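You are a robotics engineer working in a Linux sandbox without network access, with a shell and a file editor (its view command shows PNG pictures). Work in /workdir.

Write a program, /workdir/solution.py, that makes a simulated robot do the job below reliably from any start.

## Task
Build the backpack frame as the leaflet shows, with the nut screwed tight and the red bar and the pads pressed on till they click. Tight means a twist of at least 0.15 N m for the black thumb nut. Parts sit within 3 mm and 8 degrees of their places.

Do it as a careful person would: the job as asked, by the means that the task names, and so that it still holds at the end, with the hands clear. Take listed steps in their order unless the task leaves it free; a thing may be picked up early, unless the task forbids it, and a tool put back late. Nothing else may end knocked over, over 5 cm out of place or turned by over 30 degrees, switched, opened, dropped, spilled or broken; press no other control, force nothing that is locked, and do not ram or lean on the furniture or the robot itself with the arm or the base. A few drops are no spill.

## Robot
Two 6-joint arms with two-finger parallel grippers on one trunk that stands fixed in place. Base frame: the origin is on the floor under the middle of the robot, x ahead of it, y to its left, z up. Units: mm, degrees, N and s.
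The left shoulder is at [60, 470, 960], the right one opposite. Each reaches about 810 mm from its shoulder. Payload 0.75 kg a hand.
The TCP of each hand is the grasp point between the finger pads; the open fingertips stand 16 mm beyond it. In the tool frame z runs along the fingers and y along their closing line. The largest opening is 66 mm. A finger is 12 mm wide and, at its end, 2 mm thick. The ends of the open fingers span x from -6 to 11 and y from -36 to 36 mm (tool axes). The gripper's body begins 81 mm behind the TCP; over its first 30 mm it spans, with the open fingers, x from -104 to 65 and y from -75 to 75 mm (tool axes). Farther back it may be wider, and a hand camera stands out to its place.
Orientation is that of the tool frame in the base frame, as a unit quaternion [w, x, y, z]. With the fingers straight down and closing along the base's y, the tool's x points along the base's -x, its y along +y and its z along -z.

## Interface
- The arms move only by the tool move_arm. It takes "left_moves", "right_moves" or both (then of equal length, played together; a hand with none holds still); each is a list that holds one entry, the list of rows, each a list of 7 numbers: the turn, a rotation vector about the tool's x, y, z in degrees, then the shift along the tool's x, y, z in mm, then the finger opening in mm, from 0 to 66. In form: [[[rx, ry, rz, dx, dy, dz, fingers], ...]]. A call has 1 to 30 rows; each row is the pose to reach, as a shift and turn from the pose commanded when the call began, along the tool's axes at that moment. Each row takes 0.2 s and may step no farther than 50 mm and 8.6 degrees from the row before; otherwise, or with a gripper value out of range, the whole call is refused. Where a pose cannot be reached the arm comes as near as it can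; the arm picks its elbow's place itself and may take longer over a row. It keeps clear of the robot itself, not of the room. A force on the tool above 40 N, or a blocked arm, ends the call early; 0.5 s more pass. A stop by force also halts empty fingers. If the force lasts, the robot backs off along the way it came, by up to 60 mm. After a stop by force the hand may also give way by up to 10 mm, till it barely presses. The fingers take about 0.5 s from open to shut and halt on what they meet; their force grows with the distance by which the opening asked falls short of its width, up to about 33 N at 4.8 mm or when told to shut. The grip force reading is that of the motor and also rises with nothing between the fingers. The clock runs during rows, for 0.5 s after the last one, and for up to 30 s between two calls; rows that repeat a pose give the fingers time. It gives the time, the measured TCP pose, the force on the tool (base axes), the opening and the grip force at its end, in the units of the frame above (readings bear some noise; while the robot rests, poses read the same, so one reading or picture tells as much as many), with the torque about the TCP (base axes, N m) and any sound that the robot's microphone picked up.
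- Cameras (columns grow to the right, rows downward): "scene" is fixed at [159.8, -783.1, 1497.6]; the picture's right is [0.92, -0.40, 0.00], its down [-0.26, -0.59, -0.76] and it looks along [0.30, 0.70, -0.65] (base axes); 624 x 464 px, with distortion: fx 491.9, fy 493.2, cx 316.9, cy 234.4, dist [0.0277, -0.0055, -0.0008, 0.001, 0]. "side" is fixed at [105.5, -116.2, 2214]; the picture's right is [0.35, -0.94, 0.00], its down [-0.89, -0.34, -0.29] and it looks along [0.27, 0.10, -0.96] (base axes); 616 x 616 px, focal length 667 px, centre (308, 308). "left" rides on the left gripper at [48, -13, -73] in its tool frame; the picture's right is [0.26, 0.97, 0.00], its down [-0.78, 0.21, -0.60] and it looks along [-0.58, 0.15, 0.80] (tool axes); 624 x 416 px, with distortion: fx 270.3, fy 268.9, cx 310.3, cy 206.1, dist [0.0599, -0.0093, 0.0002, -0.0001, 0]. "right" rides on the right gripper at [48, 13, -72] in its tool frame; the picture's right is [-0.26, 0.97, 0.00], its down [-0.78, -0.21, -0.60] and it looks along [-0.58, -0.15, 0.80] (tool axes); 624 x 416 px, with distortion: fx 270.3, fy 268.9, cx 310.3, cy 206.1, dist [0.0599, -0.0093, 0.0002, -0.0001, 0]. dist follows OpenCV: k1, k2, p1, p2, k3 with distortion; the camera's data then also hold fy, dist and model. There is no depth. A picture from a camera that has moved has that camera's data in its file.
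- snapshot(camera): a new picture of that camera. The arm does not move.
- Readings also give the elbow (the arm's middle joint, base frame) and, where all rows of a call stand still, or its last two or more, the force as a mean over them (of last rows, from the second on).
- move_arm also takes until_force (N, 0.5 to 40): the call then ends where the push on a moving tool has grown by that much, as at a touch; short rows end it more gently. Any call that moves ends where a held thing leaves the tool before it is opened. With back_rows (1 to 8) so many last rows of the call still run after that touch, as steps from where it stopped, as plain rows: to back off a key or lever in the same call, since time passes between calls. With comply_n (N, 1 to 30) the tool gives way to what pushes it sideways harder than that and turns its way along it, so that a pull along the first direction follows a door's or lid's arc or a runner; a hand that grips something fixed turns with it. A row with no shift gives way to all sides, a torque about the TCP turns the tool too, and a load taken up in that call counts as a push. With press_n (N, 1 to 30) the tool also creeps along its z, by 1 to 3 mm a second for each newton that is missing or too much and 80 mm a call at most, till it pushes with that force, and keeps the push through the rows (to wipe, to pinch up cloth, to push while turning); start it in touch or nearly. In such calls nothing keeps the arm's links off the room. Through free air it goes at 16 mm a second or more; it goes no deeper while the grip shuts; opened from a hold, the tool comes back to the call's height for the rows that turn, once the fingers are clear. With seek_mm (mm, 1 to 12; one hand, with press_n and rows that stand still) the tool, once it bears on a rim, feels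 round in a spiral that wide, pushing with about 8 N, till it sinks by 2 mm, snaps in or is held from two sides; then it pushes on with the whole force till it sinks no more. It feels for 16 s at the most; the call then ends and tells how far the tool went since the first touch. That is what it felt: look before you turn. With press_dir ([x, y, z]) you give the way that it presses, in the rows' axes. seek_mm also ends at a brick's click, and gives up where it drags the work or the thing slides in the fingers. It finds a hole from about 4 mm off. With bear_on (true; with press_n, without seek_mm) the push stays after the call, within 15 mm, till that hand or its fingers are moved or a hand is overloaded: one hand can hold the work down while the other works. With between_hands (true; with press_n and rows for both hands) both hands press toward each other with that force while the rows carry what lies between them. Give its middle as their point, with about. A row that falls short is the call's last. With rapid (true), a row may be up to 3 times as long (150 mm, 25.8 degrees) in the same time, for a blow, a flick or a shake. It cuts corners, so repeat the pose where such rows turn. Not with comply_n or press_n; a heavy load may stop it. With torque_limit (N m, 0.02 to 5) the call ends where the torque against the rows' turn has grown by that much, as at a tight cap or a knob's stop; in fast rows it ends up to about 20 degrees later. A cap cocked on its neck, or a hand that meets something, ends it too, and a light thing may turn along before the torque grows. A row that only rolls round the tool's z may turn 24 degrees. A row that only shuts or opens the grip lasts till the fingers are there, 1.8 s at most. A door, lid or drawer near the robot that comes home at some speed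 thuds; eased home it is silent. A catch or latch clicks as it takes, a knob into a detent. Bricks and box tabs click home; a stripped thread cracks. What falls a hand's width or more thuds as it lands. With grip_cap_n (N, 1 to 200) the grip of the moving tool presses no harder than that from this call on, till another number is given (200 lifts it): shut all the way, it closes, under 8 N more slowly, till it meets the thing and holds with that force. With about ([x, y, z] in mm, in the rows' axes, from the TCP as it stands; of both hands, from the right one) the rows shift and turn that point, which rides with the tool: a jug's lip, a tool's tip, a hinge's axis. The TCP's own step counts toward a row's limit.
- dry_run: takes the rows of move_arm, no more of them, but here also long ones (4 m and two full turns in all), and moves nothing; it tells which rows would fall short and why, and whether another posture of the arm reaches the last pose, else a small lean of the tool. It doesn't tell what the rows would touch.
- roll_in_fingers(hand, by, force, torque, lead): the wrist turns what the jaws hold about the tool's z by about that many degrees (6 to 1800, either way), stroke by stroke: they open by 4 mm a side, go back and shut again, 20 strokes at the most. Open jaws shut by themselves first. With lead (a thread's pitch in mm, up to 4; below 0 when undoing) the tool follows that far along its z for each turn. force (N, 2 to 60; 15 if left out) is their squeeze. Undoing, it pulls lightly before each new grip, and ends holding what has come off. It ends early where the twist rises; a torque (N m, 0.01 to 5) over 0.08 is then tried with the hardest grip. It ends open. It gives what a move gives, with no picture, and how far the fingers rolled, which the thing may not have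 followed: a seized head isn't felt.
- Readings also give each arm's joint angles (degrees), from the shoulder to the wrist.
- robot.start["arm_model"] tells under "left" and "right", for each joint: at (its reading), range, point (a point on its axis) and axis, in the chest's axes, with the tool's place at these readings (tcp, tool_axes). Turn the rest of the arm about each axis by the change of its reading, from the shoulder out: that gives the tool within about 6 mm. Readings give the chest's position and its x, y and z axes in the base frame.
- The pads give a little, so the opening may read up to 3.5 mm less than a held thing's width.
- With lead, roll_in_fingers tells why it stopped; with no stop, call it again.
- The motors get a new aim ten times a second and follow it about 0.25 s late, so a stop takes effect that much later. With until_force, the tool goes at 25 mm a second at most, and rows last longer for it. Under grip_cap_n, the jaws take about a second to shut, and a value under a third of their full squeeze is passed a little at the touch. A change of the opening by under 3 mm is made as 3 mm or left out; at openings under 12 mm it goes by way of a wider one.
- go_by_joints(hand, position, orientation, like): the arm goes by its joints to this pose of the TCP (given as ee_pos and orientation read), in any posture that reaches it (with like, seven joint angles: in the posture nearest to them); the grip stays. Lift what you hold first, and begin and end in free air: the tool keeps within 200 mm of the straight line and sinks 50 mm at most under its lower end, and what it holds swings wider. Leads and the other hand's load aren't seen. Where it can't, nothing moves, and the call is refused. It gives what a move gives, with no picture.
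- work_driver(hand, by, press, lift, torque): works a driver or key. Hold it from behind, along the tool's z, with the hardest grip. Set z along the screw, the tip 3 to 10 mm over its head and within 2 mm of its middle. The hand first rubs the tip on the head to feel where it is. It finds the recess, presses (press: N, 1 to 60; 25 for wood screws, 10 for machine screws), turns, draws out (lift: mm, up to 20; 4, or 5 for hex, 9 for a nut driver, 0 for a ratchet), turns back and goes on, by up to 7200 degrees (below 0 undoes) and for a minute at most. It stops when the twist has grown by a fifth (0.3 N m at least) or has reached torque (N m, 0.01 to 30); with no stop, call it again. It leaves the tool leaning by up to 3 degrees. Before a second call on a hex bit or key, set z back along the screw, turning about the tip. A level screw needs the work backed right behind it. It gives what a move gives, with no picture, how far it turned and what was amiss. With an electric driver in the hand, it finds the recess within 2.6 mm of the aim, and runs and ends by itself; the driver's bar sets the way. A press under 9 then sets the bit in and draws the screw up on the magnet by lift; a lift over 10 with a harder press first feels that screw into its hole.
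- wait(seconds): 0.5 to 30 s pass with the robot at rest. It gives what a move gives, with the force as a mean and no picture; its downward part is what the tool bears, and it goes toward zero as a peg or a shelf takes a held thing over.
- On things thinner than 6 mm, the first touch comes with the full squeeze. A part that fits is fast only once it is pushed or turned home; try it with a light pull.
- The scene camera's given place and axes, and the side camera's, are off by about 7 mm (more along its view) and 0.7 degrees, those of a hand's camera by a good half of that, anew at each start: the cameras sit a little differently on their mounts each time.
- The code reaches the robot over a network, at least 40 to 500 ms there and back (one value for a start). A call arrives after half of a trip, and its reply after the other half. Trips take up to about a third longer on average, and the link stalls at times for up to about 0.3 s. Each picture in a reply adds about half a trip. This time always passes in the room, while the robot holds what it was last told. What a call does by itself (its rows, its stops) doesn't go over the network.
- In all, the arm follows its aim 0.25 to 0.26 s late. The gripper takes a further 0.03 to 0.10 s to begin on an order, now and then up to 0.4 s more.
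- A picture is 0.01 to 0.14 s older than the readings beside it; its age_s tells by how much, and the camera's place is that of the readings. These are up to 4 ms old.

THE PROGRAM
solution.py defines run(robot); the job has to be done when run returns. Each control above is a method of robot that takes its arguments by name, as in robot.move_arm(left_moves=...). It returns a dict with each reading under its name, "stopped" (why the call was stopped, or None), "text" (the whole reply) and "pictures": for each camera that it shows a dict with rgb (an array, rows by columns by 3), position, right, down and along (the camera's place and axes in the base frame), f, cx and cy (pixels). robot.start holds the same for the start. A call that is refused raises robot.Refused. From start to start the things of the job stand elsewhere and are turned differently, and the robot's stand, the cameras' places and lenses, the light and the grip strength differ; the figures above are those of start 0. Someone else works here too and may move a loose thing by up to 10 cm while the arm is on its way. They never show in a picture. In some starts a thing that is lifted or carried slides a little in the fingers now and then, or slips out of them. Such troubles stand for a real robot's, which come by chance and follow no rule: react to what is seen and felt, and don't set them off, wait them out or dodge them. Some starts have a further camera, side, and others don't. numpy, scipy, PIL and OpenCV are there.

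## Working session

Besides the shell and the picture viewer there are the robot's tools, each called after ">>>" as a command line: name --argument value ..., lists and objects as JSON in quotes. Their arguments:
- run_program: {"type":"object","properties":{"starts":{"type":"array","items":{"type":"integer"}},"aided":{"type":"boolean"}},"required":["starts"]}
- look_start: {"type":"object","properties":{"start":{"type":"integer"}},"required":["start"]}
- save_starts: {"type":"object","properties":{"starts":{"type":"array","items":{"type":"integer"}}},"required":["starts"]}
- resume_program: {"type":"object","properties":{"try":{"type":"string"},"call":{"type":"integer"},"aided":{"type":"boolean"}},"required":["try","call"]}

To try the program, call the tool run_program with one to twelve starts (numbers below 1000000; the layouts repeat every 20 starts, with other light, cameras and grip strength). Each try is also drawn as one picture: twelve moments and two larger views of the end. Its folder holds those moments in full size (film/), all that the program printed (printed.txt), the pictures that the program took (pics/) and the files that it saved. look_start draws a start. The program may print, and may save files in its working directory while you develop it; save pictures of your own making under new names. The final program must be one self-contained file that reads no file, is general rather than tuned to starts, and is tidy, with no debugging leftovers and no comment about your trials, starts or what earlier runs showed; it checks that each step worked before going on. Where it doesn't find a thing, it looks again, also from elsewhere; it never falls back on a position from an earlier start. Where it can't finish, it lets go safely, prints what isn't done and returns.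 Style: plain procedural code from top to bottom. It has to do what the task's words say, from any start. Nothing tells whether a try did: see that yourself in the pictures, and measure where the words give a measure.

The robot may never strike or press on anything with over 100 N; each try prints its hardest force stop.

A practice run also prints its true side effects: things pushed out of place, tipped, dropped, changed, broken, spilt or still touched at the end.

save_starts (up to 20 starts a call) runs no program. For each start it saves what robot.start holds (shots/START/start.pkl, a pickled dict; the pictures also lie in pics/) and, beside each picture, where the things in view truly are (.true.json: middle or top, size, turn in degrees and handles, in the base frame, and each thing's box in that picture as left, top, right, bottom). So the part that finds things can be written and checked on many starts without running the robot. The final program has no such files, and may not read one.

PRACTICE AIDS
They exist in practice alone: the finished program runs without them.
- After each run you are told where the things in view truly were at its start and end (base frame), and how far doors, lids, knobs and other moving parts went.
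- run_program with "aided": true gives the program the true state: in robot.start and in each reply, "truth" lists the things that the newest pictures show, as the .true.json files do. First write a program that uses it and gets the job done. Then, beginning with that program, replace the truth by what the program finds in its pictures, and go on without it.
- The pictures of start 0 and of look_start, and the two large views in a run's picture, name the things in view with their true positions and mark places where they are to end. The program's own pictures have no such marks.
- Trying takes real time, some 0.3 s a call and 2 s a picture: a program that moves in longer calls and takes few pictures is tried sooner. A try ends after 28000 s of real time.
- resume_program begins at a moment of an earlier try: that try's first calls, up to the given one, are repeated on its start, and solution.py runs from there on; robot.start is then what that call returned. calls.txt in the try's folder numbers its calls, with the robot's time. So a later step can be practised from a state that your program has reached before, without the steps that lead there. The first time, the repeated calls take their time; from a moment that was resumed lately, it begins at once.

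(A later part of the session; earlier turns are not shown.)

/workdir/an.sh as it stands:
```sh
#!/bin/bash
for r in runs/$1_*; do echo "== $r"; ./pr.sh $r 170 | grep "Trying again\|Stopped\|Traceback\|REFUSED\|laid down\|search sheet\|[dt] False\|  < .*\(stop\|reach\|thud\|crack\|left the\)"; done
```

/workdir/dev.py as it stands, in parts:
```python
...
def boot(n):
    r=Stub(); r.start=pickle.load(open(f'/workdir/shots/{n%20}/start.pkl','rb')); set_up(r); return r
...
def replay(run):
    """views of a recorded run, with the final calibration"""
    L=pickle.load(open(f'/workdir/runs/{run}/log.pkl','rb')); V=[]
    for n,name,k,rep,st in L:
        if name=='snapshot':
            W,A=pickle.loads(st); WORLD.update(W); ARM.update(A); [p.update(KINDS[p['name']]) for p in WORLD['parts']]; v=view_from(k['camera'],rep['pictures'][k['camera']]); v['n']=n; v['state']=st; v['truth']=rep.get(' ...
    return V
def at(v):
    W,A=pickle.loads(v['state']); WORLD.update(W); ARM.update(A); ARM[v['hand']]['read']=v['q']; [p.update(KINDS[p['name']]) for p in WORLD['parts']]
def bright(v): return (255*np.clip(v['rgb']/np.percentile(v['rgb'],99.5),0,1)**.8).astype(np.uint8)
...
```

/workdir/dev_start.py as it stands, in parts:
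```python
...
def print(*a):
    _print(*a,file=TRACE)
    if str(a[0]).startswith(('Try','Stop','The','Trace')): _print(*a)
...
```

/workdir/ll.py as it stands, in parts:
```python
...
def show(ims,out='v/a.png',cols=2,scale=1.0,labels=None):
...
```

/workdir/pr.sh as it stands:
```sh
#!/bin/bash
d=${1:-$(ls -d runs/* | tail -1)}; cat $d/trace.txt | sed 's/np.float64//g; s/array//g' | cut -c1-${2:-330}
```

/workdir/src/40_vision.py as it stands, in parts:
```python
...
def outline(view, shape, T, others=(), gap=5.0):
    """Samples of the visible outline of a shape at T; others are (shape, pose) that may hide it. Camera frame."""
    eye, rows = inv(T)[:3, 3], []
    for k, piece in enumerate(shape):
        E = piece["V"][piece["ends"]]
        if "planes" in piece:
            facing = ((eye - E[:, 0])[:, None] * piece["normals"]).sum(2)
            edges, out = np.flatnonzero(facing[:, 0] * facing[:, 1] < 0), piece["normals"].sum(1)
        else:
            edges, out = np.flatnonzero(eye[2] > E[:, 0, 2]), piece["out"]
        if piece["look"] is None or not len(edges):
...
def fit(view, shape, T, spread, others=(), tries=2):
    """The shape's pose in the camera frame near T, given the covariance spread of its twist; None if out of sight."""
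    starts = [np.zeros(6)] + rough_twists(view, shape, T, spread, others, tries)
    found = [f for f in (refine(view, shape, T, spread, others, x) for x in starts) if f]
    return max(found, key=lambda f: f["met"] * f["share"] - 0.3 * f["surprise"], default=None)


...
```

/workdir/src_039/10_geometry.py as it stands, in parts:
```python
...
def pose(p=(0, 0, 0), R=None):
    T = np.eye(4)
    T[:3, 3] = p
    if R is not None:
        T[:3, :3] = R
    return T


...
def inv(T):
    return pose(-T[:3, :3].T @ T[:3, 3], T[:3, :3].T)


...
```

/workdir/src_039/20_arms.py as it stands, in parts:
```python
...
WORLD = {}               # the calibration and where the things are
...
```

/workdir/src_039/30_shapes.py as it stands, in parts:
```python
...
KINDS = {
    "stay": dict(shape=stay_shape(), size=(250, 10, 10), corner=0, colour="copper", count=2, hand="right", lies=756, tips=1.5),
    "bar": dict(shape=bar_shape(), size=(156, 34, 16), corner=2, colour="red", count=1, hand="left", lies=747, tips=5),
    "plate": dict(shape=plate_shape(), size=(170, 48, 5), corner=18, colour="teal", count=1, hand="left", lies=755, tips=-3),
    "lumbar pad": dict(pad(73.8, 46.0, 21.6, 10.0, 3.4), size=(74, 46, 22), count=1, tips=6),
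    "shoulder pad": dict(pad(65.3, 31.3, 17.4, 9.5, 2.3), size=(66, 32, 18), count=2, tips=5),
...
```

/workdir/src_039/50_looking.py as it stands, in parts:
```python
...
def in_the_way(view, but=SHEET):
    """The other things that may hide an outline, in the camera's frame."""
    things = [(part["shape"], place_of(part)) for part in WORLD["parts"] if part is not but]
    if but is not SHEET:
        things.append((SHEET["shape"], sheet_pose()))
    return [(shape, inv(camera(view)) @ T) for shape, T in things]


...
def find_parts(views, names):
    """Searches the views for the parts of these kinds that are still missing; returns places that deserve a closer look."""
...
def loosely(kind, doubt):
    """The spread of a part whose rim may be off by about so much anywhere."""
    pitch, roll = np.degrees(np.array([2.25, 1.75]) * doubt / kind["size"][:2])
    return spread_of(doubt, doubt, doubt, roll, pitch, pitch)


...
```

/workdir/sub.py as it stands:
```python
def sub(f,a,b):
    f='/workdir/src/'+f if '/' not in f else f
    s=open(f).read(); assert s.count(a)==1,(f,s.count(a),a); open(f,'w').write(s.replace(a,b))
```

>>> run_program --starts '[78,79,80,81,82,83,84,85]' --aided true

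```text
start 78: the program ran to its end; ended at 832 s after 456 calls; force stops 0; side effects: none; picture: runs/042_start78/film.png
truly, at the start (base frame, mm): frame stay middle [491.0, -273.0, 761.0], turned 106.0 degrees; frame stay middle [507.0, -331.0, 761.0], turned 106.0 degrees; teal hip plate middle [580.0, 450.0, 758.0], turned -90.0 degrees; red top bar middle [585.0, 365.0, 756.0], turned -90.0 degrees; black thumb nut middle [471.0, 309.0, 752.0], turned 166.0 degrees; shoulder pad middle [448.0, 453.0, 757.0], turned -90.0 degrees; shoulder pad middle [385.0, 453.0, 757.0], turned -90.0 degrees; lumbar pad middle [382.0, 297.0, 756.0], turned 171.0 degrees; backpack frame sheet middle [520.0, 130.0, 755.0], turned -90.0 degrees; pad board middle [520.0, 405.0, 748.0], turned -90.0 degrees; stay board middle [499.0, -303.0, 750.0], turned -74.0 degrees
truly, at the end (base frame, mm): frame stay middle [451.0, 138.0, 749.0], turned 178.0 degrees; frame stay middle [575.0, 135.0, 749.0], turned 178.0 degrees; teal hip plate middle [516.0, 208.0, 759.0], turned -93.0 degrees; red top bar middle [509.0, 3.0, 752.0], turned -92.0 degrees; black thumb nut middle [516.0, 207.0, 768.0], turned -40.0 degrees; shoulder pad middle [538.0, 62.0, 753.0], turned -92.0 degrees; shoulder pad middle [484.0, 64.0, 753.0], turned -92.0 degrees; lumbar pad middle [514.0, 143.0, 755.0], turned -92.0 degrees; pad board middle [520.0, 405.0, 748.0], turned -90.0 degrees; stay board middle [499.0, -303.0, 750.0], turned -74.0 degrees; backpack frame sheet middle [513.0, 125.0, 755.0], turned -92.0 degrees; teal cord lock barrel middle [660.0, -595.0, 764.0], turned -90.0 degrees; red cord lock barrel middle [720.0, -595.0, 764.0], turned -90.0 degrees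; barrel block middle [720.0, -595.0, 746.0], turned -90.0 degrees
The frame is built.

start 79: the program ran to its end; ended at 794 s after 421 calls; force stops 0; side effects: none; picture: runs/042_start79/film.png
truly, at the start (base frame, mm): frame stay middle [546.0, -305.0, 761.0], turned 110.0 degrees; frame stay middle [567.0, -361.0, 761.0], turned 110.0 degrees; teal hip plate middle [580.0, 400.0, 758.0], turned -90.0 degrees; red top bar middle [585.0, 315.0, 756.0], turned -90.0 degrees; black thumb nut middle [468.0, 293.0, 754.0], turned 90.0 degrees; shoulder pad middle [448.0, 403.0, 757.0], turned -90.0 degrees; shoulder pad middle [394.0, 484.0, 749.0], turned 12.0 degrees; lumbar pad middle [400.0, 308.0, 759.0], turned 0.0 degrees; pad board middle [520.0, 355.0, 748.0], turned -90.0 degrees; backpack frame sheet middle [520.0, 80.0, 755.0], turned -90.0 degrees; stay board middle [557.0, -334.0, 750.0], turned -70.0 degrees
truly, at the end (base frame, mm): frame stay middle [451.0, 86.0, 749.0], turned 179.0 degrees; frame stay middle [575.0, 84.0, 749.0], turned 179.0 degrees; teal hip plate middle [514.0, 156.0, 759.0], turned -91.0 degrees; red top bar middle [511.0, -48.0, 752.0], turned -91.0 degrees; black thumb nut middle [514.0, 156.0, 768.0], turned -119.0 degrees; shoulder pad middle [539.0, 12.0, 753.0], turned 89.0 degrees; shoulder pad middle [485.0, 13.0, 753.0], turned 89.0 degrees; lumbar pad middle [513.0, 92.0, 755.0], turned 89.0 degrees; pad board middle [520.0, 355.0, 748.0], turned -90.0 degrees; stay board middle [557.0, -334.0, 750.0], turned -70.0 degrees; backpack frame sheet middle [513.0, 74.0, 755.0], turned -91.0 degrees; teal cord lock barrel middle [660.0, -645.0, 764.0], turned -90.0 degrees
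The frame is built.

start 80: the program ran to its end; ended at 884 s after 457 calls; force stops 0; side effects: none; picture: runs/042_start80/film.png
truly, at the start (base frame, mm): frame stay middle [585.0, -385.0, 761.0], turned 66.0 degrees; frame stay middle [560.0, -440.0, 761.0], turned 66.0 degrees; teal hip plate middle [591.0, 372.0, 758.0], turned -94.0 degrees; red top bar middle [591.0, 287.0, 756.0], turned -94.0 degrees; black thumb nut middle [480.0, 293.0, 754.0], turned 68.0 degrees; shoulder pad middle [460.0, 384.0, 757.0], turned -94.0 degrees; shoulder pad middle [374.0, 395.0, 756.0], turned 106.0 degrees; lumbar pad middle [387.0, 297.0, 759.0], turned -14.0 degrees; backpack frame sheet middle [520.0, 30.0, 755.0], turned -90.0 degrees; pad board middle [528.0, 331.0, 748.0], turned -94.0 degrees
truly, at the end (base frame, mm): frame stay middle [452.0, 44.0, 749.0], turned 178.0 degrees; frame stay middle [575.0, 38.0, 749.0], turned 178.0 degrees; teal hip plate middle [516.0, 111.0, 759.0], turned -93.0 degrees; red top bar middle [508.0, -92.0, 752.0], turned -92.0 degrees; black thumb nut middle [516.0, 111.0, 768.0], turned -137.0 degrees; shoulder pad middle [537.0, -34.0, 753.0], turned 88.0 degrees; shoulder pad middle [483.0, -31.0, 753.0], turned -93.0 degrees; lumbar pad middle [514.0, 47.0, 755.0], turned 87.0 degrees; pad board middle [529.0, 331.0, 748.0], turned -94.0 degrees; stay board middle [572.0, -414.0, 750.0], turned -114.0 degrees; backpack frame sheet middle [513.0, 29.0, 755.0], turned -93.0 degrees; teal cord lock barrel middle [660.0, -695.0, 764.0], turned -90.0 degrees
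Trying again: the stay is not home in its pocket
The frame is built.

start 81: the program ran to its end; ended at 880 s after 477 calls; force stops 0; side effects: none; picture: runs/042_start81/film.png
truly, at the start (base frame, mm): frame stay middle [492.0, -385.0, 761.0], turned 98.0 degrees; frame stay middle [500.0, -445.0, 761.0], turned 98.0 degrees; teal hip plate middle [580.0, 350.0, 758.0], turned -90.0 degrees; red top bar middle [585.0, 265.0, 756.0], turned -90.0 degrees; black thumb nut middle [387.0, 148.0, 746.0], turned -114.0 degrees; shoulder pad middle [448.0, 353.0, 757.0], turned -90.0 degrees; shoulder pad middle [382.0, 424.0, 749.0], turned -1.0 degrees; lumbar pad middle [363.0, 218.0, 758.0], turned 67.0 degrees; pad board middle [520.0, 305.0, 748.0], turned -90.0 degrees; backpack frame sheet middle [520.0, 30.0, 755.0], turned -90.0 degrees
truly, at the end (base frame, mm): frame stay middle [401.0, 114.0, 749.0], turned 118.0 degrees; frame stay middle [459.0, 4.0, 749.0], turned 118.0 degrees; teal hip plate middle [493.0, 92.0, 759.0], turned -153.0 degrees; red top bar middle [311.0, -3.0, 752.0], turned -152.0 degrees; black thumb nut middle [492.0, 92.0, 768.0], turned -40.0 degrees; shoulder pad middle [377.0, 1.0, 753.0], turned 28.0 degrees; shoulder pad middle [437.0, 459.0, 749.0], turned -3.0 degrees; lumbar pad middle [435.0, 62.0, 755.0], turned 27.0 degrees; stay board middle [496.0, -416.0, 750.0], turned -82.0 degrees; pad board middle [520.0, 305.0, 748.0], turned -90.0 degrees; backpack frame sheet middle [419.0, 54.0, 755.0], turned -152.0 degrees
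Trying again: the shoulder pad is not where it was
Traceback (most recent call last):
  File "solution.py", line 1994, in run
    if 'STATE' not in globals(): real_run(R)
                                 ~~~~~~~~^^^
  File "solution.py", line 1913, in run
    persist(robot, fit_next, JOBS[done:])
    ~~~~~~~^^^^^^^^^^^^^^^^^^^^^^^^^^^^^^
  File "solution.py", line 1965, in w
    r=f(*a,**k)
  File "solution.py", line 1893, in persist
    return step(robot, *arguments)
  File "solution.py", line 1875, in fit_next
    find_missing(robot)
    ~~~~~~~~~~~~^^^^^^^
  File "solution.py", line 1870, in find_missing
    survey(robot, hand, [name], WORLD["last seen " + name])
    ~~~~~~^^^^^^^^^^^^^^^^^^^^^^^^^^^^^^^^^^^^^^^^^^^^^^^^^
  File "solution.py", line 1965, in w
    r=f(*a,**k)
  File "solution.py", line 1095, in survey
    for name, target in find_parts(views, names):
                        ~~~~~~~~~~^^^^^^^^^^^^^^
  File "solution.py", line 913, in find_parts
    ways = [confirmed(views, name, T @ posture) for posture in postures(name)]
            ~~~~~~~~~^^^^^^^^^^^^^^^^^^^^^^^^^^
  File "solution.py", line 962, in confirmed
    found = coverage(view, kind, T) > (0.35 if met else 0.55) and fit_part(view, part)
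                                                                  ~~~~~~~~^^^^^^^^^^^^
  File "solution.py", line 1965, in w
    r=f(*a,**k)
  File "solution.py", line 868, in fit_part
    found = fit(view, guise(part), T, spread, in_the_way(view, part), tries)
  File "solution.py", line 624, in fit
    starts = [np.zeros(6)] + rough_twists(view, shape, T, spread, others, tries)
                             ~~~~~~~~~~~~^^^^^^^^^^^^^^^^^^^^^^^^^^^^^^^^^^^^^^^
  File "solution.py", line 590, in rough_twists
    o = outline(view, shape, T, others, gap=7)
  File "solution.py", line 531, in outline
    S = np.vstack(rows)
ValueError: need at least one array to concatenate

start 82: the program ran to its end; ended at 862 s after 455 calls; force stops 0; side effects: none; picture: runs/042_start82/film.png
truly, at the start (base frame, mm): frame stay middle [505.0, -365.0, 761.0], turned 89.0 degrees; frame stay middle [504.0, -425.0, 761.0], turned 89.0 degrees; teal hip plate middle [541.0, 363.0, 758.0], turned -94.0 degrees; red top bar middle [541.0, 278.0, 756.0], turned -94.0 degrees; black thumb nut middle [404.0, 279.0, 754.0], turned -3.0 degrees; shoulder pad middle [409.0, 374.0, 757.0], turned -94.0 degrees; shoulder pad middle [346.0, 378.0, 757.0], turned -94.0 degrees; lumbar pad middle [321.0, 258.0, 759.0], turned -106.0 degrees; backpack frame sheet middle [470.0, 30.0, 755.0], turned -90.0 degrees; pad board middle [478.0, 322.0, 748.0], turned -94.0 degrees; leaflet middle [772.0, -52.0, 873.0], turned -87.0 degrees
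truly, at the end (base frame, mm): frame stay middle [399.0, 45.0, 749.0], turned 178.0 degrees; frame stay middle [523.0, 42.0, 749.0], turned 178.0 degrees; teal hip plate middle [463.0, 115.0, 759.0], turned -92.0 degrees; red top bar middle [457.0, -89.0, 752.0], turned -91.0 degrees; black thumb nut middle [464.0, 115.0, 768.0], turned 165.0 degrees; shoulder pad middle [486.0, -29.0, 753.0], turned 88.0 degrees; shoulder pad middle [432.0, -28.0, 753.0], turned 89.0 degrees; lumbar pad middle [462.0, 51.0, 755.0], turned -92.0 degrees; pad board middle [478.0, 322.0, 748.0], turned -94.0 degrees; stay board middle [504.0, -396.0, 750.0], turned -91.0 degrees; teal cord lock barrel middle [610.0, -695.0, 764.0], turned -90.0 degrees; backpack frame sheet middle [461.0, 33.0, 755.0], turned -92.0 degrees
The frame is built.

start 83: the program ran to its end; ended at 844 s after 458 calls; force stops 0; side effects: none; picture: runs/042_start83/film.png
truly, at the start (base frame, mm): frame stay middle [594.0, -353.0, 761.0], turned 97.0 degrees; frame stay middle [602.0, -413.0, 761.0], turned 97.0 degrees; teal hip plate middle [598.0, 373.0, 758.0], turned -89.0 degrees; red top bar middle [604.0, 288.0, 756.0], turned -89.0 degrees; black thumb nut middle [496.0, 251.0, 754.0], turned 126.0 degrees; shoulder pad middle [466.0, 373.0, 757.0], turned -89.0 degrees; shoulder pad middle [403.0, 372.0, 757.0], turned -89.0 degrees; lumbar pad middle [420.0, 277.0, 759.0], turned 1.0 degrees; backpack frame sheet middle [520.0, 30.0, 755.0], turned -90.0 degrees; pad board middle [539.0, 327.0, 748.0], turned -89.0 degrees
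truly, at the end (base frame, mm): frame stay middle [453.0, 47.0, 749.0], turned 176.0 degrees; frame stay middle [577.0, 41.0, 749.0], turned 176.0 degrees; teal hip plate middle [519.0, 116.0, 759.0], turned -95.0 degrees; red top bar middle [506.0, -88.0, 752.0], turned -94.0 degrees; black thumb nut middle [519.0, 116.0, 768.0], turned -68.0 degrees; shoulder pad middle [483.0, -26.0, 753.0], turned 86.0 degrees; shoulder pad middle [536.0, -30.0, 753.0], turned 86.0 degrees; lumbar pad middle [515.0, 52.0, 755.0], turned 86.0 degrees; pad board middle [539.0, 327.0, 748.0], turned -89.0 degrees; stay board middle [598.0, -384.0, 750.0], turned -83.0 degrees; backpack frame sheet middle [514.0, 34.0, 755.0], turned -94.0 degrees; teal cord lock barrel middle [660.0, -695.0, 764.0], turned -90.0 degrees
The frame is built.

start 84: the program ran to its end; ended at 1135 s after 550 calls; force stops 0; side effects: none; picture: runs/042_start84/film.png
truly, at the start (base frame, mm): frame stay middle [575.0, -406.0, 761.0], turned 115.0 degrees; frame stay middle [600.0, -460.0, 761.0], turned 115.0 degrees; teal hip plate middle [580.0, 300.0, 758.0], turned -90.0 degrees; red top bar middle [585.0, 215.0, 756.0], turned -90.0 degrees; black thumb nut middle [468.0, 193.0, 754.0], turned 90.0 degrees; shoulder pad middle [449.0, 335.0, 757.0], turned 113.0 degrees; shoulder pad middle [355.0, 360.0, 754.0], turned -53.0 degrees; lumbar pad middle [373.0, 142.0, 756.0], turned -175.0 degrees; pad board middle [520.0, 255.0, 748.0], turned -90.0 degrees; backpack frame sheet middle [520.0, -20.0, 755.0], turned -90.0 degrees
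truly, at the end (base frame, mm): frame stay middle [452.0, -13.0, 749.0], turned 180.0 degrees; frame stay middle [576.0, -14.0, 749.0], turned 180.0 degrees; teal hip plate middle [514.0, 57.0, 759.0], turned -91.0 degrees; red top bar middle [513.0, -147.0, 752.0], turned -90.0 degrees; black thumb nut middle [514.0, 57.0, 768.0], turned 172.0 degrees; shoulder pad middle [541.0, -87.0, 753.0], turned -90.0 degrees; shoulder pad middle [487.0, -87.0, 753.0], turned 90.0 degrees; lumbar pad middle [514.0, -7.0, 755.0], turned -90.0 degrees; pad board middle [520.0, 255.0, 748.0], turned -90.0 degrees; stay board middle [588.0, -434.0, 750.0], turned -65.0 degrees; backpack frame sheet middle [514.0, -25.0, 755.0], turned -90.0 degrees
Trying again: the nut is not where it was
The frame is built.

start 85: the program ran to its end; ended at 1139 s after 525 calls; force stops 0; side effects: none; picture: runs/042_start85/film.png
truly, at the start (base frame, mm): frame stay middle [577.0, -288.0, 761.0], turned 105.0 degrees; frame stay middle [593.0, -346.0, 761.0], turned 105.0 degrees; teal hip plate middle [630.0, 400.0, 758.0], turned -90.0 degrees; red top bar middle [635.0, 315.0, 756.0], turned -90.0 degrees; black thumb nut middle [518.0, 293.0, 754.0], turned 90.0 degrees; shoulder pad middle [498.0, 403.0, 757.0], turned -90.0 degrees; shoulder pad middle [428.0, 396.0, 757.0], turned -22.0 degrees; lumbar pad middle [450.0, 308.0, 759.0], turned 0.0 degrees; pad board middle [570.0, 355.0, 748.0], turned -90.0 degrees; backpack frame sheet middle [570.0, 80.0, 755.0], turned -90.0 degrees
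truly, at the end (base frame, mm): frame stay middle [504.0, 93.0, 749.0], turned 176.0 degrees; frame stay middle [628.0, 84.0, 749.0], turned 176.0 degrees; teal hip plate middle [570.0, 158.0, 759.0], turned -94.0 degrees; red top bar middle [557.0, -45.0, 752.0], turned -94.0 degrees; black thumb nut middle [570.0, 159.0, 768.0], turned -115.0 degrees; shoulder pad middle [534.0, 17.0, 753.0], turned 87.0 degrees; shoulder pad middle [588.0, 13.0, 753.0], turned 86.0 degrees; lumbar pad middle [566.0, 95.0, 755.0], turned 86.0 degrees; pad board middle [570.0, 355.0, 748.0], turned -90.0 degrees; stay board middle [585.0, -317.0, 750.0], turned -75.0 degrees; backpack frame sheet middle [565.0, 77.0, 755.0], turned -94.0 degrees; teal cord lock barrel middle [710.0, -645.0, 764.0], turned -90.0 degrees
Trying again: the nut is not where it was
The frame is built.
```

```bash
cd /workdir && ./an.sh 042 | cut -c1-200; ./pr.sh runs/042_start81 200 | tail -60 | head -30
```

```text
== runs/042_start78
  search sheet
   225 turned False  q5 140 tcp [-81.5   0.1  45.2]
   239 turned False  q5 139 tcp [-81.3  -0.6  43.4]
   252 turned False  q5 139 tcp [-81.0  -2.7  40.0]
   265 turned False  q5 139 tcp [-81.3  -1.7  39.9]
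   279 turned False  q5 139 tcp [-81.1  -1.0  39.8]
   295 turned False  q5 139 tcp [-81.6  -2.2  37.5]
   309 turned False  q5 139 tcp [-82.0  -1.6  37.3]
   334 turned False 0.08 0.06 0.04 0.02 0.02 q5 134 tcp [-80.4  -2.2  37.6]
== runs/042_start79
   206 turned False  q5 139 tcp [-80.9  -0.2  45.2]
   218 turned False  q5 139 tcp [-80.6  -1.8  40.7]
   233 turned False  q5 139 tcp [-81.1  -0.5  42.0]
   247 turned False  q5 139 tcp [-81.2  -0.3  40.3]
   259 turned False  q5 139 tcp [-80.2  -1.6  37.9]
   273 turned False  q5 140 tcp [-80.3  -2.3  37.6]
   288 turned False  q5 140 tcp [-80.6  -1.4  38.7]
   314 turned False 0.06 0.09 0.05 0.04 -0.02 q5 138 tcp [-81.1  -0.7  38.9]
== runs/042_start80
Trying again: the stay is not home in its pocket
   232 turned False  q5 140 tcp [-81.6   0.4  44.3]
   245 turned False  q5 139 tcp [-81.1  -1.2  40.8]
   259 turned False  q5 140 tcp [-81.5  -1.1  40.1]
   271 turned False  q5 139 tcp [-80.5  -1.3  39.5]
   284 turned False  q5 139 tcp [-80.6  -2.3  38.2]
   299 turned False  q5 140 tcp [-81.0  -1.3  38.9]
   311 turned False  q5 139 tcp [-80.2  -2.0  38.0]
   334 turned False 0.01 0.03 0.07 0.05 0.03 q5 138 tcp [-80.6  -1.2  37.5]
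== runs/042_start81
   264 turned False  q5 139 tcp [-80.8   0.3  45.2]
   276 turned False  q5 139 tcp [-80.9  -1.7  42.0]
   289 turned False  q5 139 tcp [-81.0  -0.9  42.6]
   306 turned False  q5 139 tcp [-80.7  -0.9  41.5]
   318 turned False  q5 140 tcp [-80.9  -0.9  40.4]
   333 turned False  q5 139 tcp [-80.6  -1.3  38.0]
   350 turned False  q5 139 tcp [-80.6  -1.4  39.1]
   373 turned False 0.08 0.08 0.04 0.06 0.10 q5 140 tcp [-81.2  -1.2  39.1]
Trying again: the shoulder pad is not where it was
Traceback (most recent call last):
== runs/042_start82
   225 turned False  q5 139 tcp [-80.9   0.6  44.3]
   240 turned False  q5 139 tcp [-82.0  -0.4  42.0]
   252 turned False  q5 139 tcp [-81.4  -0.7  40.0]
   267 turned False  q5 139 tcp [-81.1  -0.9  41.3]
   281 turned False  q5 139 tcp [-81.2  -0.7  40.2]
   296 turned False  q5 140 tcp [-81.0  -1.3  37.9]
   309 turned False  q5 139 tcp [-81.8  -2.1  35.5]
   332 turned False 0.05 0.02 0.03 0.04 0.05 q5 139 tcp [-80.8  -1.0  37.5]
== runs/042_start83
   228 turned False  q5 139 tcp [-81.9  -0.1  43.2]
   243 turned False  q5 140 tcp [-79.8  -0.8  41.2]
   259 turned False  q5 139 tcp [-81.1  -0.1  41.8]
   271 turned False  q5 139 tcp [-79.8   0.1  39.6]
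   284 turned False  q5 139 tcp [-80.2  -0.3  40.6]
   298 turned False  q5 139 tcp [-79.9  -0.2  38.2]
   312 turned False  q5 139 tcp [-81.4   0.7  38.8]
   337 turned False 0.08 0.08 0.08 0.08 0.08 q5 139 tcp [-79.5  -0.4  38.1]
== runs/042_start84
Trying again: the nut is not where it was
   279 turned False  q5 139 tcp [-81.5  -0.1  43.1]
   296 turned False  q5 139 tcp [-83.4  -3.4  40.6]
   309 turned False  q5 139 tcp [-82.7  -1.9  40.1]
   322 turned False  q5 139 tcp [-82.7  -1.0  39.8]
   335 turned False  q5 139 tcp [-82.0  -2.2  39.5]
   349 turned False  q5 140 tcp [-82.4  -1.9  39.4]
   365 turned False  q5 139 tcp [-81.7  -1.1  39.6]
   389 turned False 0.04 0.07 0.06 0.10 0.06 q5 140 tcp [-82.0  -1.7  39.3]
  laid down lumbar pad [ 500.0  392.0  740.5]/165.0/0.0
== runs/042_start85
Trying again: the nut is not where it was
   266 turned False  q5 140 tcp [-81.7   0.6  44.4]
   282 turned False  q5 139 tcp [-80.8   0.4  41.6]
   297 turned False  q5 140 tcp [-80.1  -0.4  41.0]
   309 turned False  q5 139 tcp [-79.8  -0.2  39.4]
   325 turned False  q5 139 tcp [-81.3   0.2  39.5]
   337 turned False  q5 140 tcp [-79.7  -0.9  37.5]
   364 turned False 0.06 0.03 0.04 0.04 0.04 q5 138 tcp [-80.2  -0.1  37.8]
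   389 turned False 0.03 0.02 0.08 0.06 0.02 q5 138 tcp [-79.2  -0.5  36.9]
   445 sheet True 232 0.95 [-0.7 -0.5  0.0  0.0  0.0  0.4] -> [ 421.5   56.3  743.2 -152.0] [419, 54, 755]/-152/0
   448 again shoulder pad 78 1.00 [ 0.5  0.4 -0.6 -0.6 -1.0  0.1] 0.9 [ 447.1  356.9  748.1]/90.5/1.5 | [448, 353, 757]/-90/0 [382, 424, 749]/-1/0
   451 grip miss [ 1.6  0.7  0.2] open 48 lean 0 w 31.1 q5 77
   453 held True 138 0.91 [ 0.2  0.2 -0.7 -0.1  0.3  0.3] X [ 2.2 -0.2 20.7] [-0.6 -0.1] w 31.1 | [448, 353, 800]/-90/1 [382, 424, 749]/-1/0
   455 sheet True 123 0.97 [ 0.3  0.0 -0.3  0.0  0.1  0.1] -> [ 421.2   56.2  743.1 -151.9] [419, 54, 755]/-152/0
   455 held True 143 0.94 [-0.0  0.1 -0.1 -0.2 -0.2 -0.2] X [ 2.2 -0.2 20.8] [-0.8 -0.3] w 31.1 | [378, 2, 798]/27/0 [382, 424, 749]/-1/0
      off [-1.0  0.3 46.0 -0.4 -0.3 -0.4]
   458 sheet True 91 0.93 [ 0.2 -0.1 -0.0  0.0 -0.0 -0.0] -> [ 421.1   56.3  743.1 -151.9] [419, 54, 755]/-152/0
   458 held True 120 0.80 [-0.0 -0.1  0.1 -0.0 -0.0  0.2] X [ 2.2 -0.2 20.7] [-0.8 -0.4] w 31.1 | [377, 2, 765]/28/1 [382, 424, 749]/-1/0
      off [ 0.1 -0.6 13.2 -0.2 -0.1  0.2]
   466 lowered [ 0.0  0.6  2.4  0.3  0.1  0.1] F [ 2.6 -4.0  7.1] q5 -80
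   < 467 move_arm ['heard: snap'] w 31.1 65.6
   467 release [ 62.2  27.7   1.1]/0.1/0.5
==== shoulder pad
checkpoint job7 469 t 866.7
Trying again: the shoulder pad is not where it was
Traceback (most recent call last):
  File "solution.py", line 1994, in run
    if 'STATE' not in globals(): real_run(R)
                                 ~~~~~~~~^^^
  File "solution.py", line 1913, in run
    persist(robot, fit_next, JOBS[done:])
    ~~~~~~~^^^^^^^^^^^^^^^^^^^^^^^^^^^^^^
  File "solution.py", line 1965, in w
    r=f(*a,**k)
  File "solution.py", line 1893, in persist
    return step(robot, *arguments)
  File "solution.py", line 1875, in fit_next
    find_missing(robot)
    ~~~~~~~~~~~~^^^^^^^
```

View /workdir/runs/042_start81/film.png

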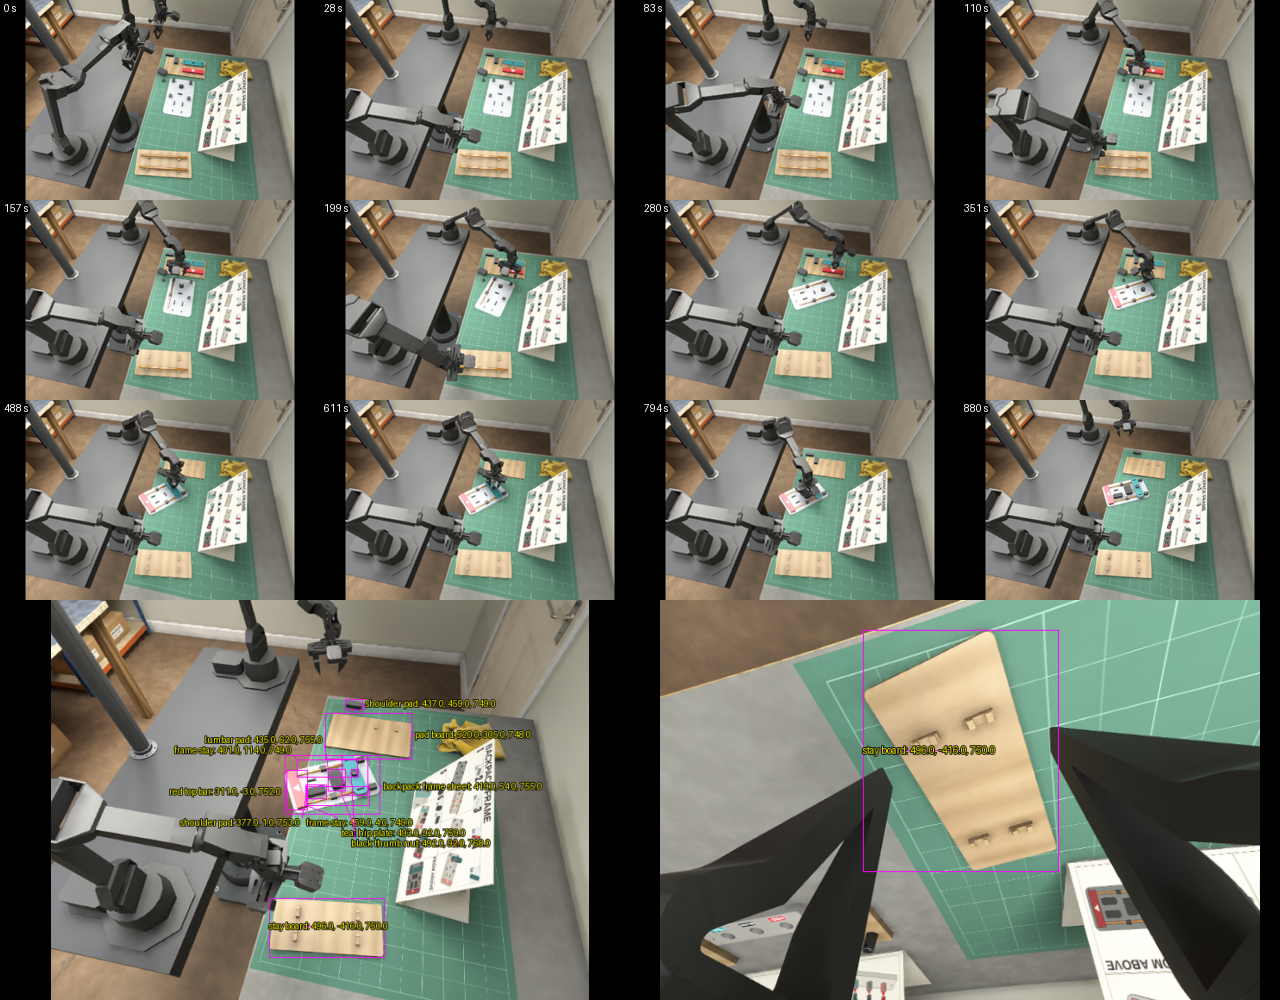

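```bash
cd /workdir && python - <<'E'
from sub import sub
sub('40_vision.py','eye, rows = inv(T)[:3, 3], []','eye, rows = inv(T)[:3, 3], [np.zeros((0, 11))]')
E
cat > t.py <<'E'
exec(open('dev.py').read()); boot(1)
V=replay('042_start81'); v=V[-1]; at(v)
k=KINDS['shoulder pad']
T=pose((0,0,200),np.eye(3))
print(outline(v,[k['top']],T,in_the_way(v)))
print(fit(v,[k['top']],T,loosely(k,3),in_the_way(v)))
forgot=[p['name'] for p in WORLD['parts']]; print(forgot)
vs=V[-2:]
import time; t=time.time()
print(find_parts(vs,['shoulder pad'])); print([(p['name'],p['pose'][:3,3],p['state']) for p in WORLD['parts']],time.time()-t)
ll.show(np.hstack([bright(x) for x in vs]))
E
python t.py; cat ll.py | head -20; cat exp.py
```

```text
{'P': array([], shape=(0, 3), dtype=float64), 'uv': array([], shape=(0, 2), dtype=float64), 'normal': array([], shape=(0, 2), dtype=float64), 'weight': array([], dtype=float64), 'look': array([], dtype='<U6')}
None
['bar', 'plate', 'lumbar pad', 'shoulder pad', 'nut', 'stay', 'stay']
[]
[('bar', array([ 122.00,    0.00,    0.00]), 'fitted'), ('plate', array([-82.32,  -1.06,  14.18]), 'fitted'), ('lumbar pad', array([-18.00,   0.00,   0.00]), 'fitted'), ('shoulder pad', array([ 62.00,  27.00,   0.00]), 'fitted'), ('nut', array([-82.48,  -0.45,  18.80]), 'fitted'), ('stay', array([-11.50, -62.00,   0.00]), 'fitted'), ('stay', array([-11.50,  62.00,   0.00]), 'fitted'), ('shoulder pad', array([ 433.14,  462.39,  742.66]), 'loose')] 1.7498819828033447
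import pickle,sys,cv2,numpy as np
def load(run): return pickle.load(open(f'runs/{run}/log.pkl','rb'))
def pics(run):
    out={}; last=None
    for tag,r,c in load(run):
        if 'snap' in tag:
            cam=tag.split('_')[1]
            k=tag[5:]
            while k in out: k+='+'
            out[k]=dict(r['pictures'][cam],read=last,cam=cam,truth=r.get('truth'))
        else: last=r
    return out
def show(ims,out='v/a.png',cols=2,scale=1.0,labels=None):
    ims=[cv2.resize(i,None,fx=scale,fy=scale,interpolation=cv2.INTER_AREA if scale<1 else cv2.INTER_CUBIC) for i in ims]
    h=max(i.shape[0] for i in ims); w=max(i.shape[1] for i in ims); rows=(len(ims)+cols-1)//cols
    M=np.zeros((rows*h,cols*w,3),np.uint8)
    for k,i in enumerate(ims):
        i=np.ascontiguousarray(i)
        if labels: cv2.putText(i,str(labels[k]),(3,14),0,0.5,(255,255,0),1)
        M[k//cols*h:k//cols*h+i.shape[0],k%cols*w:k%cols*w+i.shape[1]]=i
def main(R):
    robot=R
    name,seat=JOBS[0]
    part=nearest_loose(name,seat); post_watch(R,seat); grip_stay(R,part)
    carry_stay(robot, part, feeding(part, seat, 50, CARRIED - sheet_pose()[2, 3]))
    see_held(look(robot, "right"), part)
    for h in (4,4,1,4,1):
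        settle(robot, "right", feeding(part, seat, 45, h), point=apply(part["pose"], (125, 0, 5)), side=1.5)
        print('by readings', *stay_ends(part))
        vl=look(robot,'left'); vr=look(robot,'right')
        keep=pickle.dumps((WORLD['x'],WORLD['P'],part['pose'],part['spread']))
        see_sheet(vr); print('  right sheet', *stay_ends(part)); see_held(vr,part); print('  right held', *stay_ends(part))
        see_sheet(vl,2); part["spread"] = spread_of(2, 2, 2, 0, 0.8, 1); adopt_part(part, fit_part(vl, part)); print('  then left', *stay_ends(part))
        WORLD['x'],WORLD['P'],part['pose'],part['spread']=pickle.loads(keep)
        see_sheet(vl,2); part["spread"] = spread_of(2, 2, 2, 0, 0.8, 1); adopt_part(part, fit_part(vl, part)); print('  only left', *stay_ends(part))
        WORLD['x'],WORLD['P'],part['pose'],part['spread']=pickle.loads(keep)Traceback (most recent call last):
  File "/workdir/t.py", line 11, in <module>
    ll.show(np.hstack([bright(x) for x in vs]))
    ~~~~~~~^^^^^^^^^^^^^^^^^^^^^^^^^^^^^^^^^^^^
  File "/workdir/ll.py", line 20, in show
    M[k//cols*h:k//cols*h+i.shape[0],k%cols*w:k%cols*w+i.shape[1]]=i
    ~^^^^^^^^^^^^^^^^^^^^^^^^^^^^^^^^^^^^^^^^^^^^^^^^^^^^^^^^^^^^^
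ValueError: could not broadcast input array from shape (1248,3) into shape (1248,3,3)
```

```bash
cd /workdir && ./pr.sh runs/042_start80 220 | sed -n '/==== stay/,/==== bar/p' | grep -v " sheet True" | head -70; for s in 84 85; do echo; ./pr.sh runs/042_start$s 220 | sed -n '/==== nut/,/turned/p' | head -30; done
```

```text
==== stay
checkpoint job0 43 t 96.6
   47 again stay 88 0.78 [-0.7 -0.1 -1.5  0.0  1.0 -0.4] 21.0 [ 583.4 -386.0  754.0]/-24.4/1.4 | [585, -385, 761]/66/90 [560, -440, 761]/66/90
   49 again stay 102 0.94 [ 0.7 -0.1 -1.9  0.0  1.3  0.0] 2.1 [ 584.0 -386.4  752.1]/-24.3/2.6 | [585, -385, 761]/66/90 [560, -440, 761]/66/90
   51 again stay 93 0.99 [-0.1  0.9  1.1  0.0 -0.0  0.8] 1.4 [ 584.3 -385.6  753.1]/-23.6/2.6 | [585, -385, 761]/66/90 [560, -440, 761]/66/90
   56 grip miss [ 1.4  1.7  0.1] open 30 lean 20 w 8.5 q5 73
   60 held True 47 0.98 [-0.3 -0.6  1.7  0.0 -0.7 -0.4] X [-86.6  -0.6  50.0] [-19.7   0.0] w 8.5 | 
   65 held True 47 0.98 [ 0.0  0.2 -0.6  0.0  0.3  0.1] X [-86.5  -0.5  50.6] [-19.9   0.0] w 8.5 | 
   66 stay 34 0.79 [-0.7  0.0  0.6  0.0 -0.3  0.1] [ 45.2 -64.9   9.2] [295.2 -63.2  10.1] F [-4.5 -2.1  2.4]
   70 stay 33 0.81 [ 0.1  0.2 -1.3  0.0 -0.3  0.1] [ -5.6 -62.7   4.1] [244.4 -62.1   4.9] F [-6.6 -3.6  2.2]
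   72 stay 44 0.82 [-0.3 -0.4 -0.3 -0.0 -0.1  0.3] [-52.0 -63.4   4.7] [198.0 -62.2   5.6] F [-6.9 -4.7  2.7]
   74 stay 61 0.86 [ 0.4  0.4 -0.4  0.0  0.1 -0.2] [-99.0 -61.0   4.3] [151.0 -61.6   6.3] F [-7.6 -5.8  2.5]
   76 stay 63 0.84 [-0.1 -0.4 -0.5 -0.0  0.0  0.1] [-128.6  -63.4    4.0] [121.3 -59.0   6.8] F [-7.7 -7.0  1.0]
   76 release [ -3.6 -61.2   0.4]/-179.0/0.6
   80 again stay 75 1.00 [ 1.8 -0.2 -2.1  0.0  0.1 -0.4] 2.8 [ 461.2   44.7  741.4]/89.2/0.8 | [461, 46, 749]/179/90 [560, -440, 761]/66/90
Trying again: the stay is not home in its pocket
   84 again stay 88 1.00 [ 0.3  0.1 -2.0  0.0  0.7  0.0] 2.0 [ 461.2   45.0  739.5]/89.3/1.5 | [461, 46, 749]/179/90 [560, -440, 761]/66/90
   86 again stay 104 1.00 [-0.4  0.7  0.8  0.0  0.5  0.5] 1.1 [ 460.5   44.6  740.3]/89.7/2.0 | [461, 46, 749]/179/90 [560, -440, 761]/66/90
   91 grip miss [ 0.8  1.2  0.4] open 30 lean 20 w 8.5 q5 -57
   93 stay 56 0.87 [ 0.2 -0.3 -1.0 -0.0 -0.1  0.1] [-137.2  -62.3    4.4] [112.8 -59.7   4.9] F [-7.6 -7.3  3.6]
   93 release [-12.2 -61.0  -0.4]/-179.4/0.1
   97 again stay 75 1.00 [ 0.3 -0.2 -1.5  0.0  0.3 -0.4] 1.6 [ 463.2   56.0  741.3]/88.0/0.4 | [462, 56, 749]/178/90 [560, -440, 761]/66/90
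==== stay
checkpoint job1 97 t 196.1
  slide [523.7  41.1 -92.2] [ 513.7   41.1 -112.2] 5
   104 grip miss [ 1.2  0.6  0.3] open 32 lean 0 w 19.3 q5 54
   113 again stay 88 0.77 [-4.3 -0.6 -1.7 -0.0  0.4  0.0] 22.0 [ 559.4 -441.1  754.5]/-24.1/1.1 | [460, 76, 749]/158/90 [560, -440, 761]/66/90
   115 again stay 103 0.92 [ 0.1 -0.4  1.4 -0.0 -0.8  0.0] 1.4 [ 559.3 -441.4  755.9]/-24.1/0.3 | [460, 76, 749]/158/90 [560, -440, 761]/66/90
   117 again stay 93 0.99 [ 0.2 -0.3  1.3 -0.0  0.6  0.2] 1.4 [ 559.3 -441.8  757.1]/-23.9/0.9 | [460, 76, 749]/158/90 [560, -440, 761]/66/90
   122 grip miss [ 0.9  0.5  0.2] open 30 lean 20 w 8.5 q5 71
   126 held True 46 1.00 [-0.9  0.3 -1.9  0.0  1.3  0.0] X [-83.4   0.3  52.9] [-21.2   0.0] w 8.5 | 
   129 held True 46 1.00 [ 0.0 -0.0 -0.8 -0.0  0.3 -0.0] X [-83.1   0.3  53.7] [-21.5   0.0] w 8.5 | 
   130 stay 39 0.93 [ 0.6 -0.0 -1.1  0.0  0.1 -0.3] [ 43.9  63.3   7.1] [ 293.9   61.1   10.2] F [-3.3 -1.1  2.8]
   133 stay 35 0.90 [-0.2 -0.4  0.1 -0.0 -0.2 -0.5] [-3.2 63.8  4.6] [ 246.7   61.9    5.9] F [-7.0 -3.2  2.9]
   135 stay 42 0.84 [-0.5  0.2  0.4  0.0 -0.3  0.1] [-51.7  61.9   4.3] [ 198.3   61.8    6.0] F [-7.5 -5.0  2.7]
   137 stay 60 0.91 [ 0.6 -0.4 -0.8 -0.0 -0.2  0.3] [-99.0  60.9   5.8] [ 151.0   62.3    6.0] F [-8.2 -7.0  2.1]
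   139 stay 52 0.84 [ 0.1 -0.8 -0.3 -0.0 -0.0  0.2] [-136.5   61.9    3.5] [ 113.5   63.0    5.5] F [-10.5  -8.5   2.9]
   139 release [-11.4  62.5  -0.5]/-179.7/0.5
   143 again stay 68 1.00 [ 0.8  0.0 -0.7  0.0  0.5 -0.3] 1.0 [ 576.1   29.7  742.1]/68.1/1.0 | [461, 77, 749]/159/90 [575, 31, 749]/158/90
==== bar

==== nut
checkpoint job4 241 t 501.6
Trying again: the nut is not where it was
  survey left 2 
     nut [ 565.9  185.4  746.0]/0.3/4.3 0.83
   252 again nut 53 1.00 [-1.2  1.0  3.0 -1.8  3.9  0.0] 3.4 [ 564.5  186.3  748.9]/0.3/0.4 | [563, 187, 754]/83/0
   254 again nut 50 1.00 [-0.7 -0.6 -0.1  0.1  0.0 -0.0] 0.9 [ 563.9  185.8  748.8]/0.3/0.3 | [563, 187, 754]/83/0
   258 grip miss [ 0.5  2.0  0.3] open 41 lean 0 w 23.8 q5 1
   260 held True 40 0.95 [-0.2 -0.2 -0.2 -0.4  2.5 -0.0] X [ 2.0 -0.2 17.4] [-2.2  0.4] w 23.8 | [562, 186, 795]/82/1
   262 sheet True 142 0.94 [-0.1  0.1  0.4 -0.0 -0.0 -0.1] -> [385.6 -70.3 743.4 -98.4] [384, -69, 755]/-98/0
   262 held True 37 0.88 [ 0.0 -0.0  0.0 -0.1 -0.3  0.0] X [ 1.9 -0.2 17.4] [-1.9  0.5] w 23.8 | [393, 11, 793]/13/1
      off [ 1.6 -3.1 25.3 -0.5  2.1 -0.2]
   268 sheet True 37 1.00 [ 0.1 -0.0 -0.0  0.0 -0.0  0.0] -> [385.6 -70.4 743.4 -98.4] [384, -69, 755]/-98/0
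   268 held True 31 0.79 [ 0.1 -0.0 -0.1 -0.3 -0.1  0.0] X [ 1.9 -0.3 17.5] [-1.9  0.7] w 23.8 | [396, 12, 781]/178/1
      off [-0.3 -0.3 13.4 -0.8  1.7 -0.1]
   274 lowered [-0.0  0.2  7.5 -0.7  1.8 -0.1] F [-0.3  0.7  8.2] q5 -119
   275 sheet True 38 1.00 [-0.2 -0.3 -0.1 -0.0  0.0  0.1] -> [385.4 -70.2 743.4 -98.3] [384, -68, 755]/-98/0
   275 held True 29 0.77 [-0.2 -0.1  0.2 -0.2  0.3 -0.0] X [ 2.1 -0.3 17.2] [-2.1  0.9] w 23.8 | [396, 13, 775]/177/0
      off [  0.3   0.2   7.8  -3.1  -0.9 164.5]
   279 turned False  q5 139 tcp [-81.5  -0.1  43.1]

==== nut
checkpoint job4 236 t 517.0
Trying again: the nut is not where it was
  survey left 2 
     nut [ 539.2  347.6  748.0]/-0.3/1.9 0.91
   247 again nut 55 1.00 [-0.2 -0.0  0.4 -1.1  0.3 -0.0] 0.4 [ 539.0  347.6  748.4]/-0.3/0.9 | [542, 346, 754]/90/0
   250 grip miss [ 0.6  0.9  0.2] open 41 lean 0 w 24.3 q5 -15
   252 held True 39 0.84 [-0.2  0.0 -1.0 -0.7  2.1  0.0] X [  1.5   0.0  19.3] [-1.3  0.7] w 24.3 | [541, 346, 795]/90/0
   255 sheet True 139 0.97 [-0.1  0.0 -0.1 -0.0  0.0  0.0] -> [ 446.4  140.3  742.8 -177.3] [448, 139, 755]/-177/0
   255 held True 41 0.87 [ 0.1  0.0  0.1  1.0 -0.7  0.0] X [  1.4   0.1  19.2] [-0.6 -0.2] w 24.3 | [530, 143, 797]/-84/0
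      off [-0.0 -0.6 28.5 -0.1  0.5 -0.0]
   259 sheet True 97 0.99 [-0.1 -0.1 -0.1  0.0  0.0  0.1] -> [ 446.5  140.4  742.8 -177.2] [448, 139, 755]/-177/0
   259 held True 34 0.79 [-0.1 -0.1  0.1 -0.4  0.3 -0.0] X [ 1.6 -0.0 19.1] [-0.8  0.1] w 24.3 | [531, 143, 782]/176/0
      off [ 0.2 -0.3 14.6  0.1  0.8 -0.1]
   261 lowered [ 0.6  0.2  7.4 -0.1  0.9  0.1] F [ 1.0 -0.3  8.3] q5 -121
   262 sheet True 92 1.00 [ 0.2 -0.5 -0.1 -0.0 -0.0  0.1] -> [ 446.3  140.9  742.8 -177.1] [448, 139, 755]/-177/0
   262 held True 35 0.86 [-0.0 -0.0  0.1  0.0  0.3 -0.0] X [ 1.6 -0.0 19.0] [-1.1  0.1] w 24.3 | [530, 143, 775]/176/0
      off [ -0.1   0.1   7.5   0.9   0.9 -97.6]
   266 turned False  q5 140 tcp [-81.7   0.6  44.4]
```

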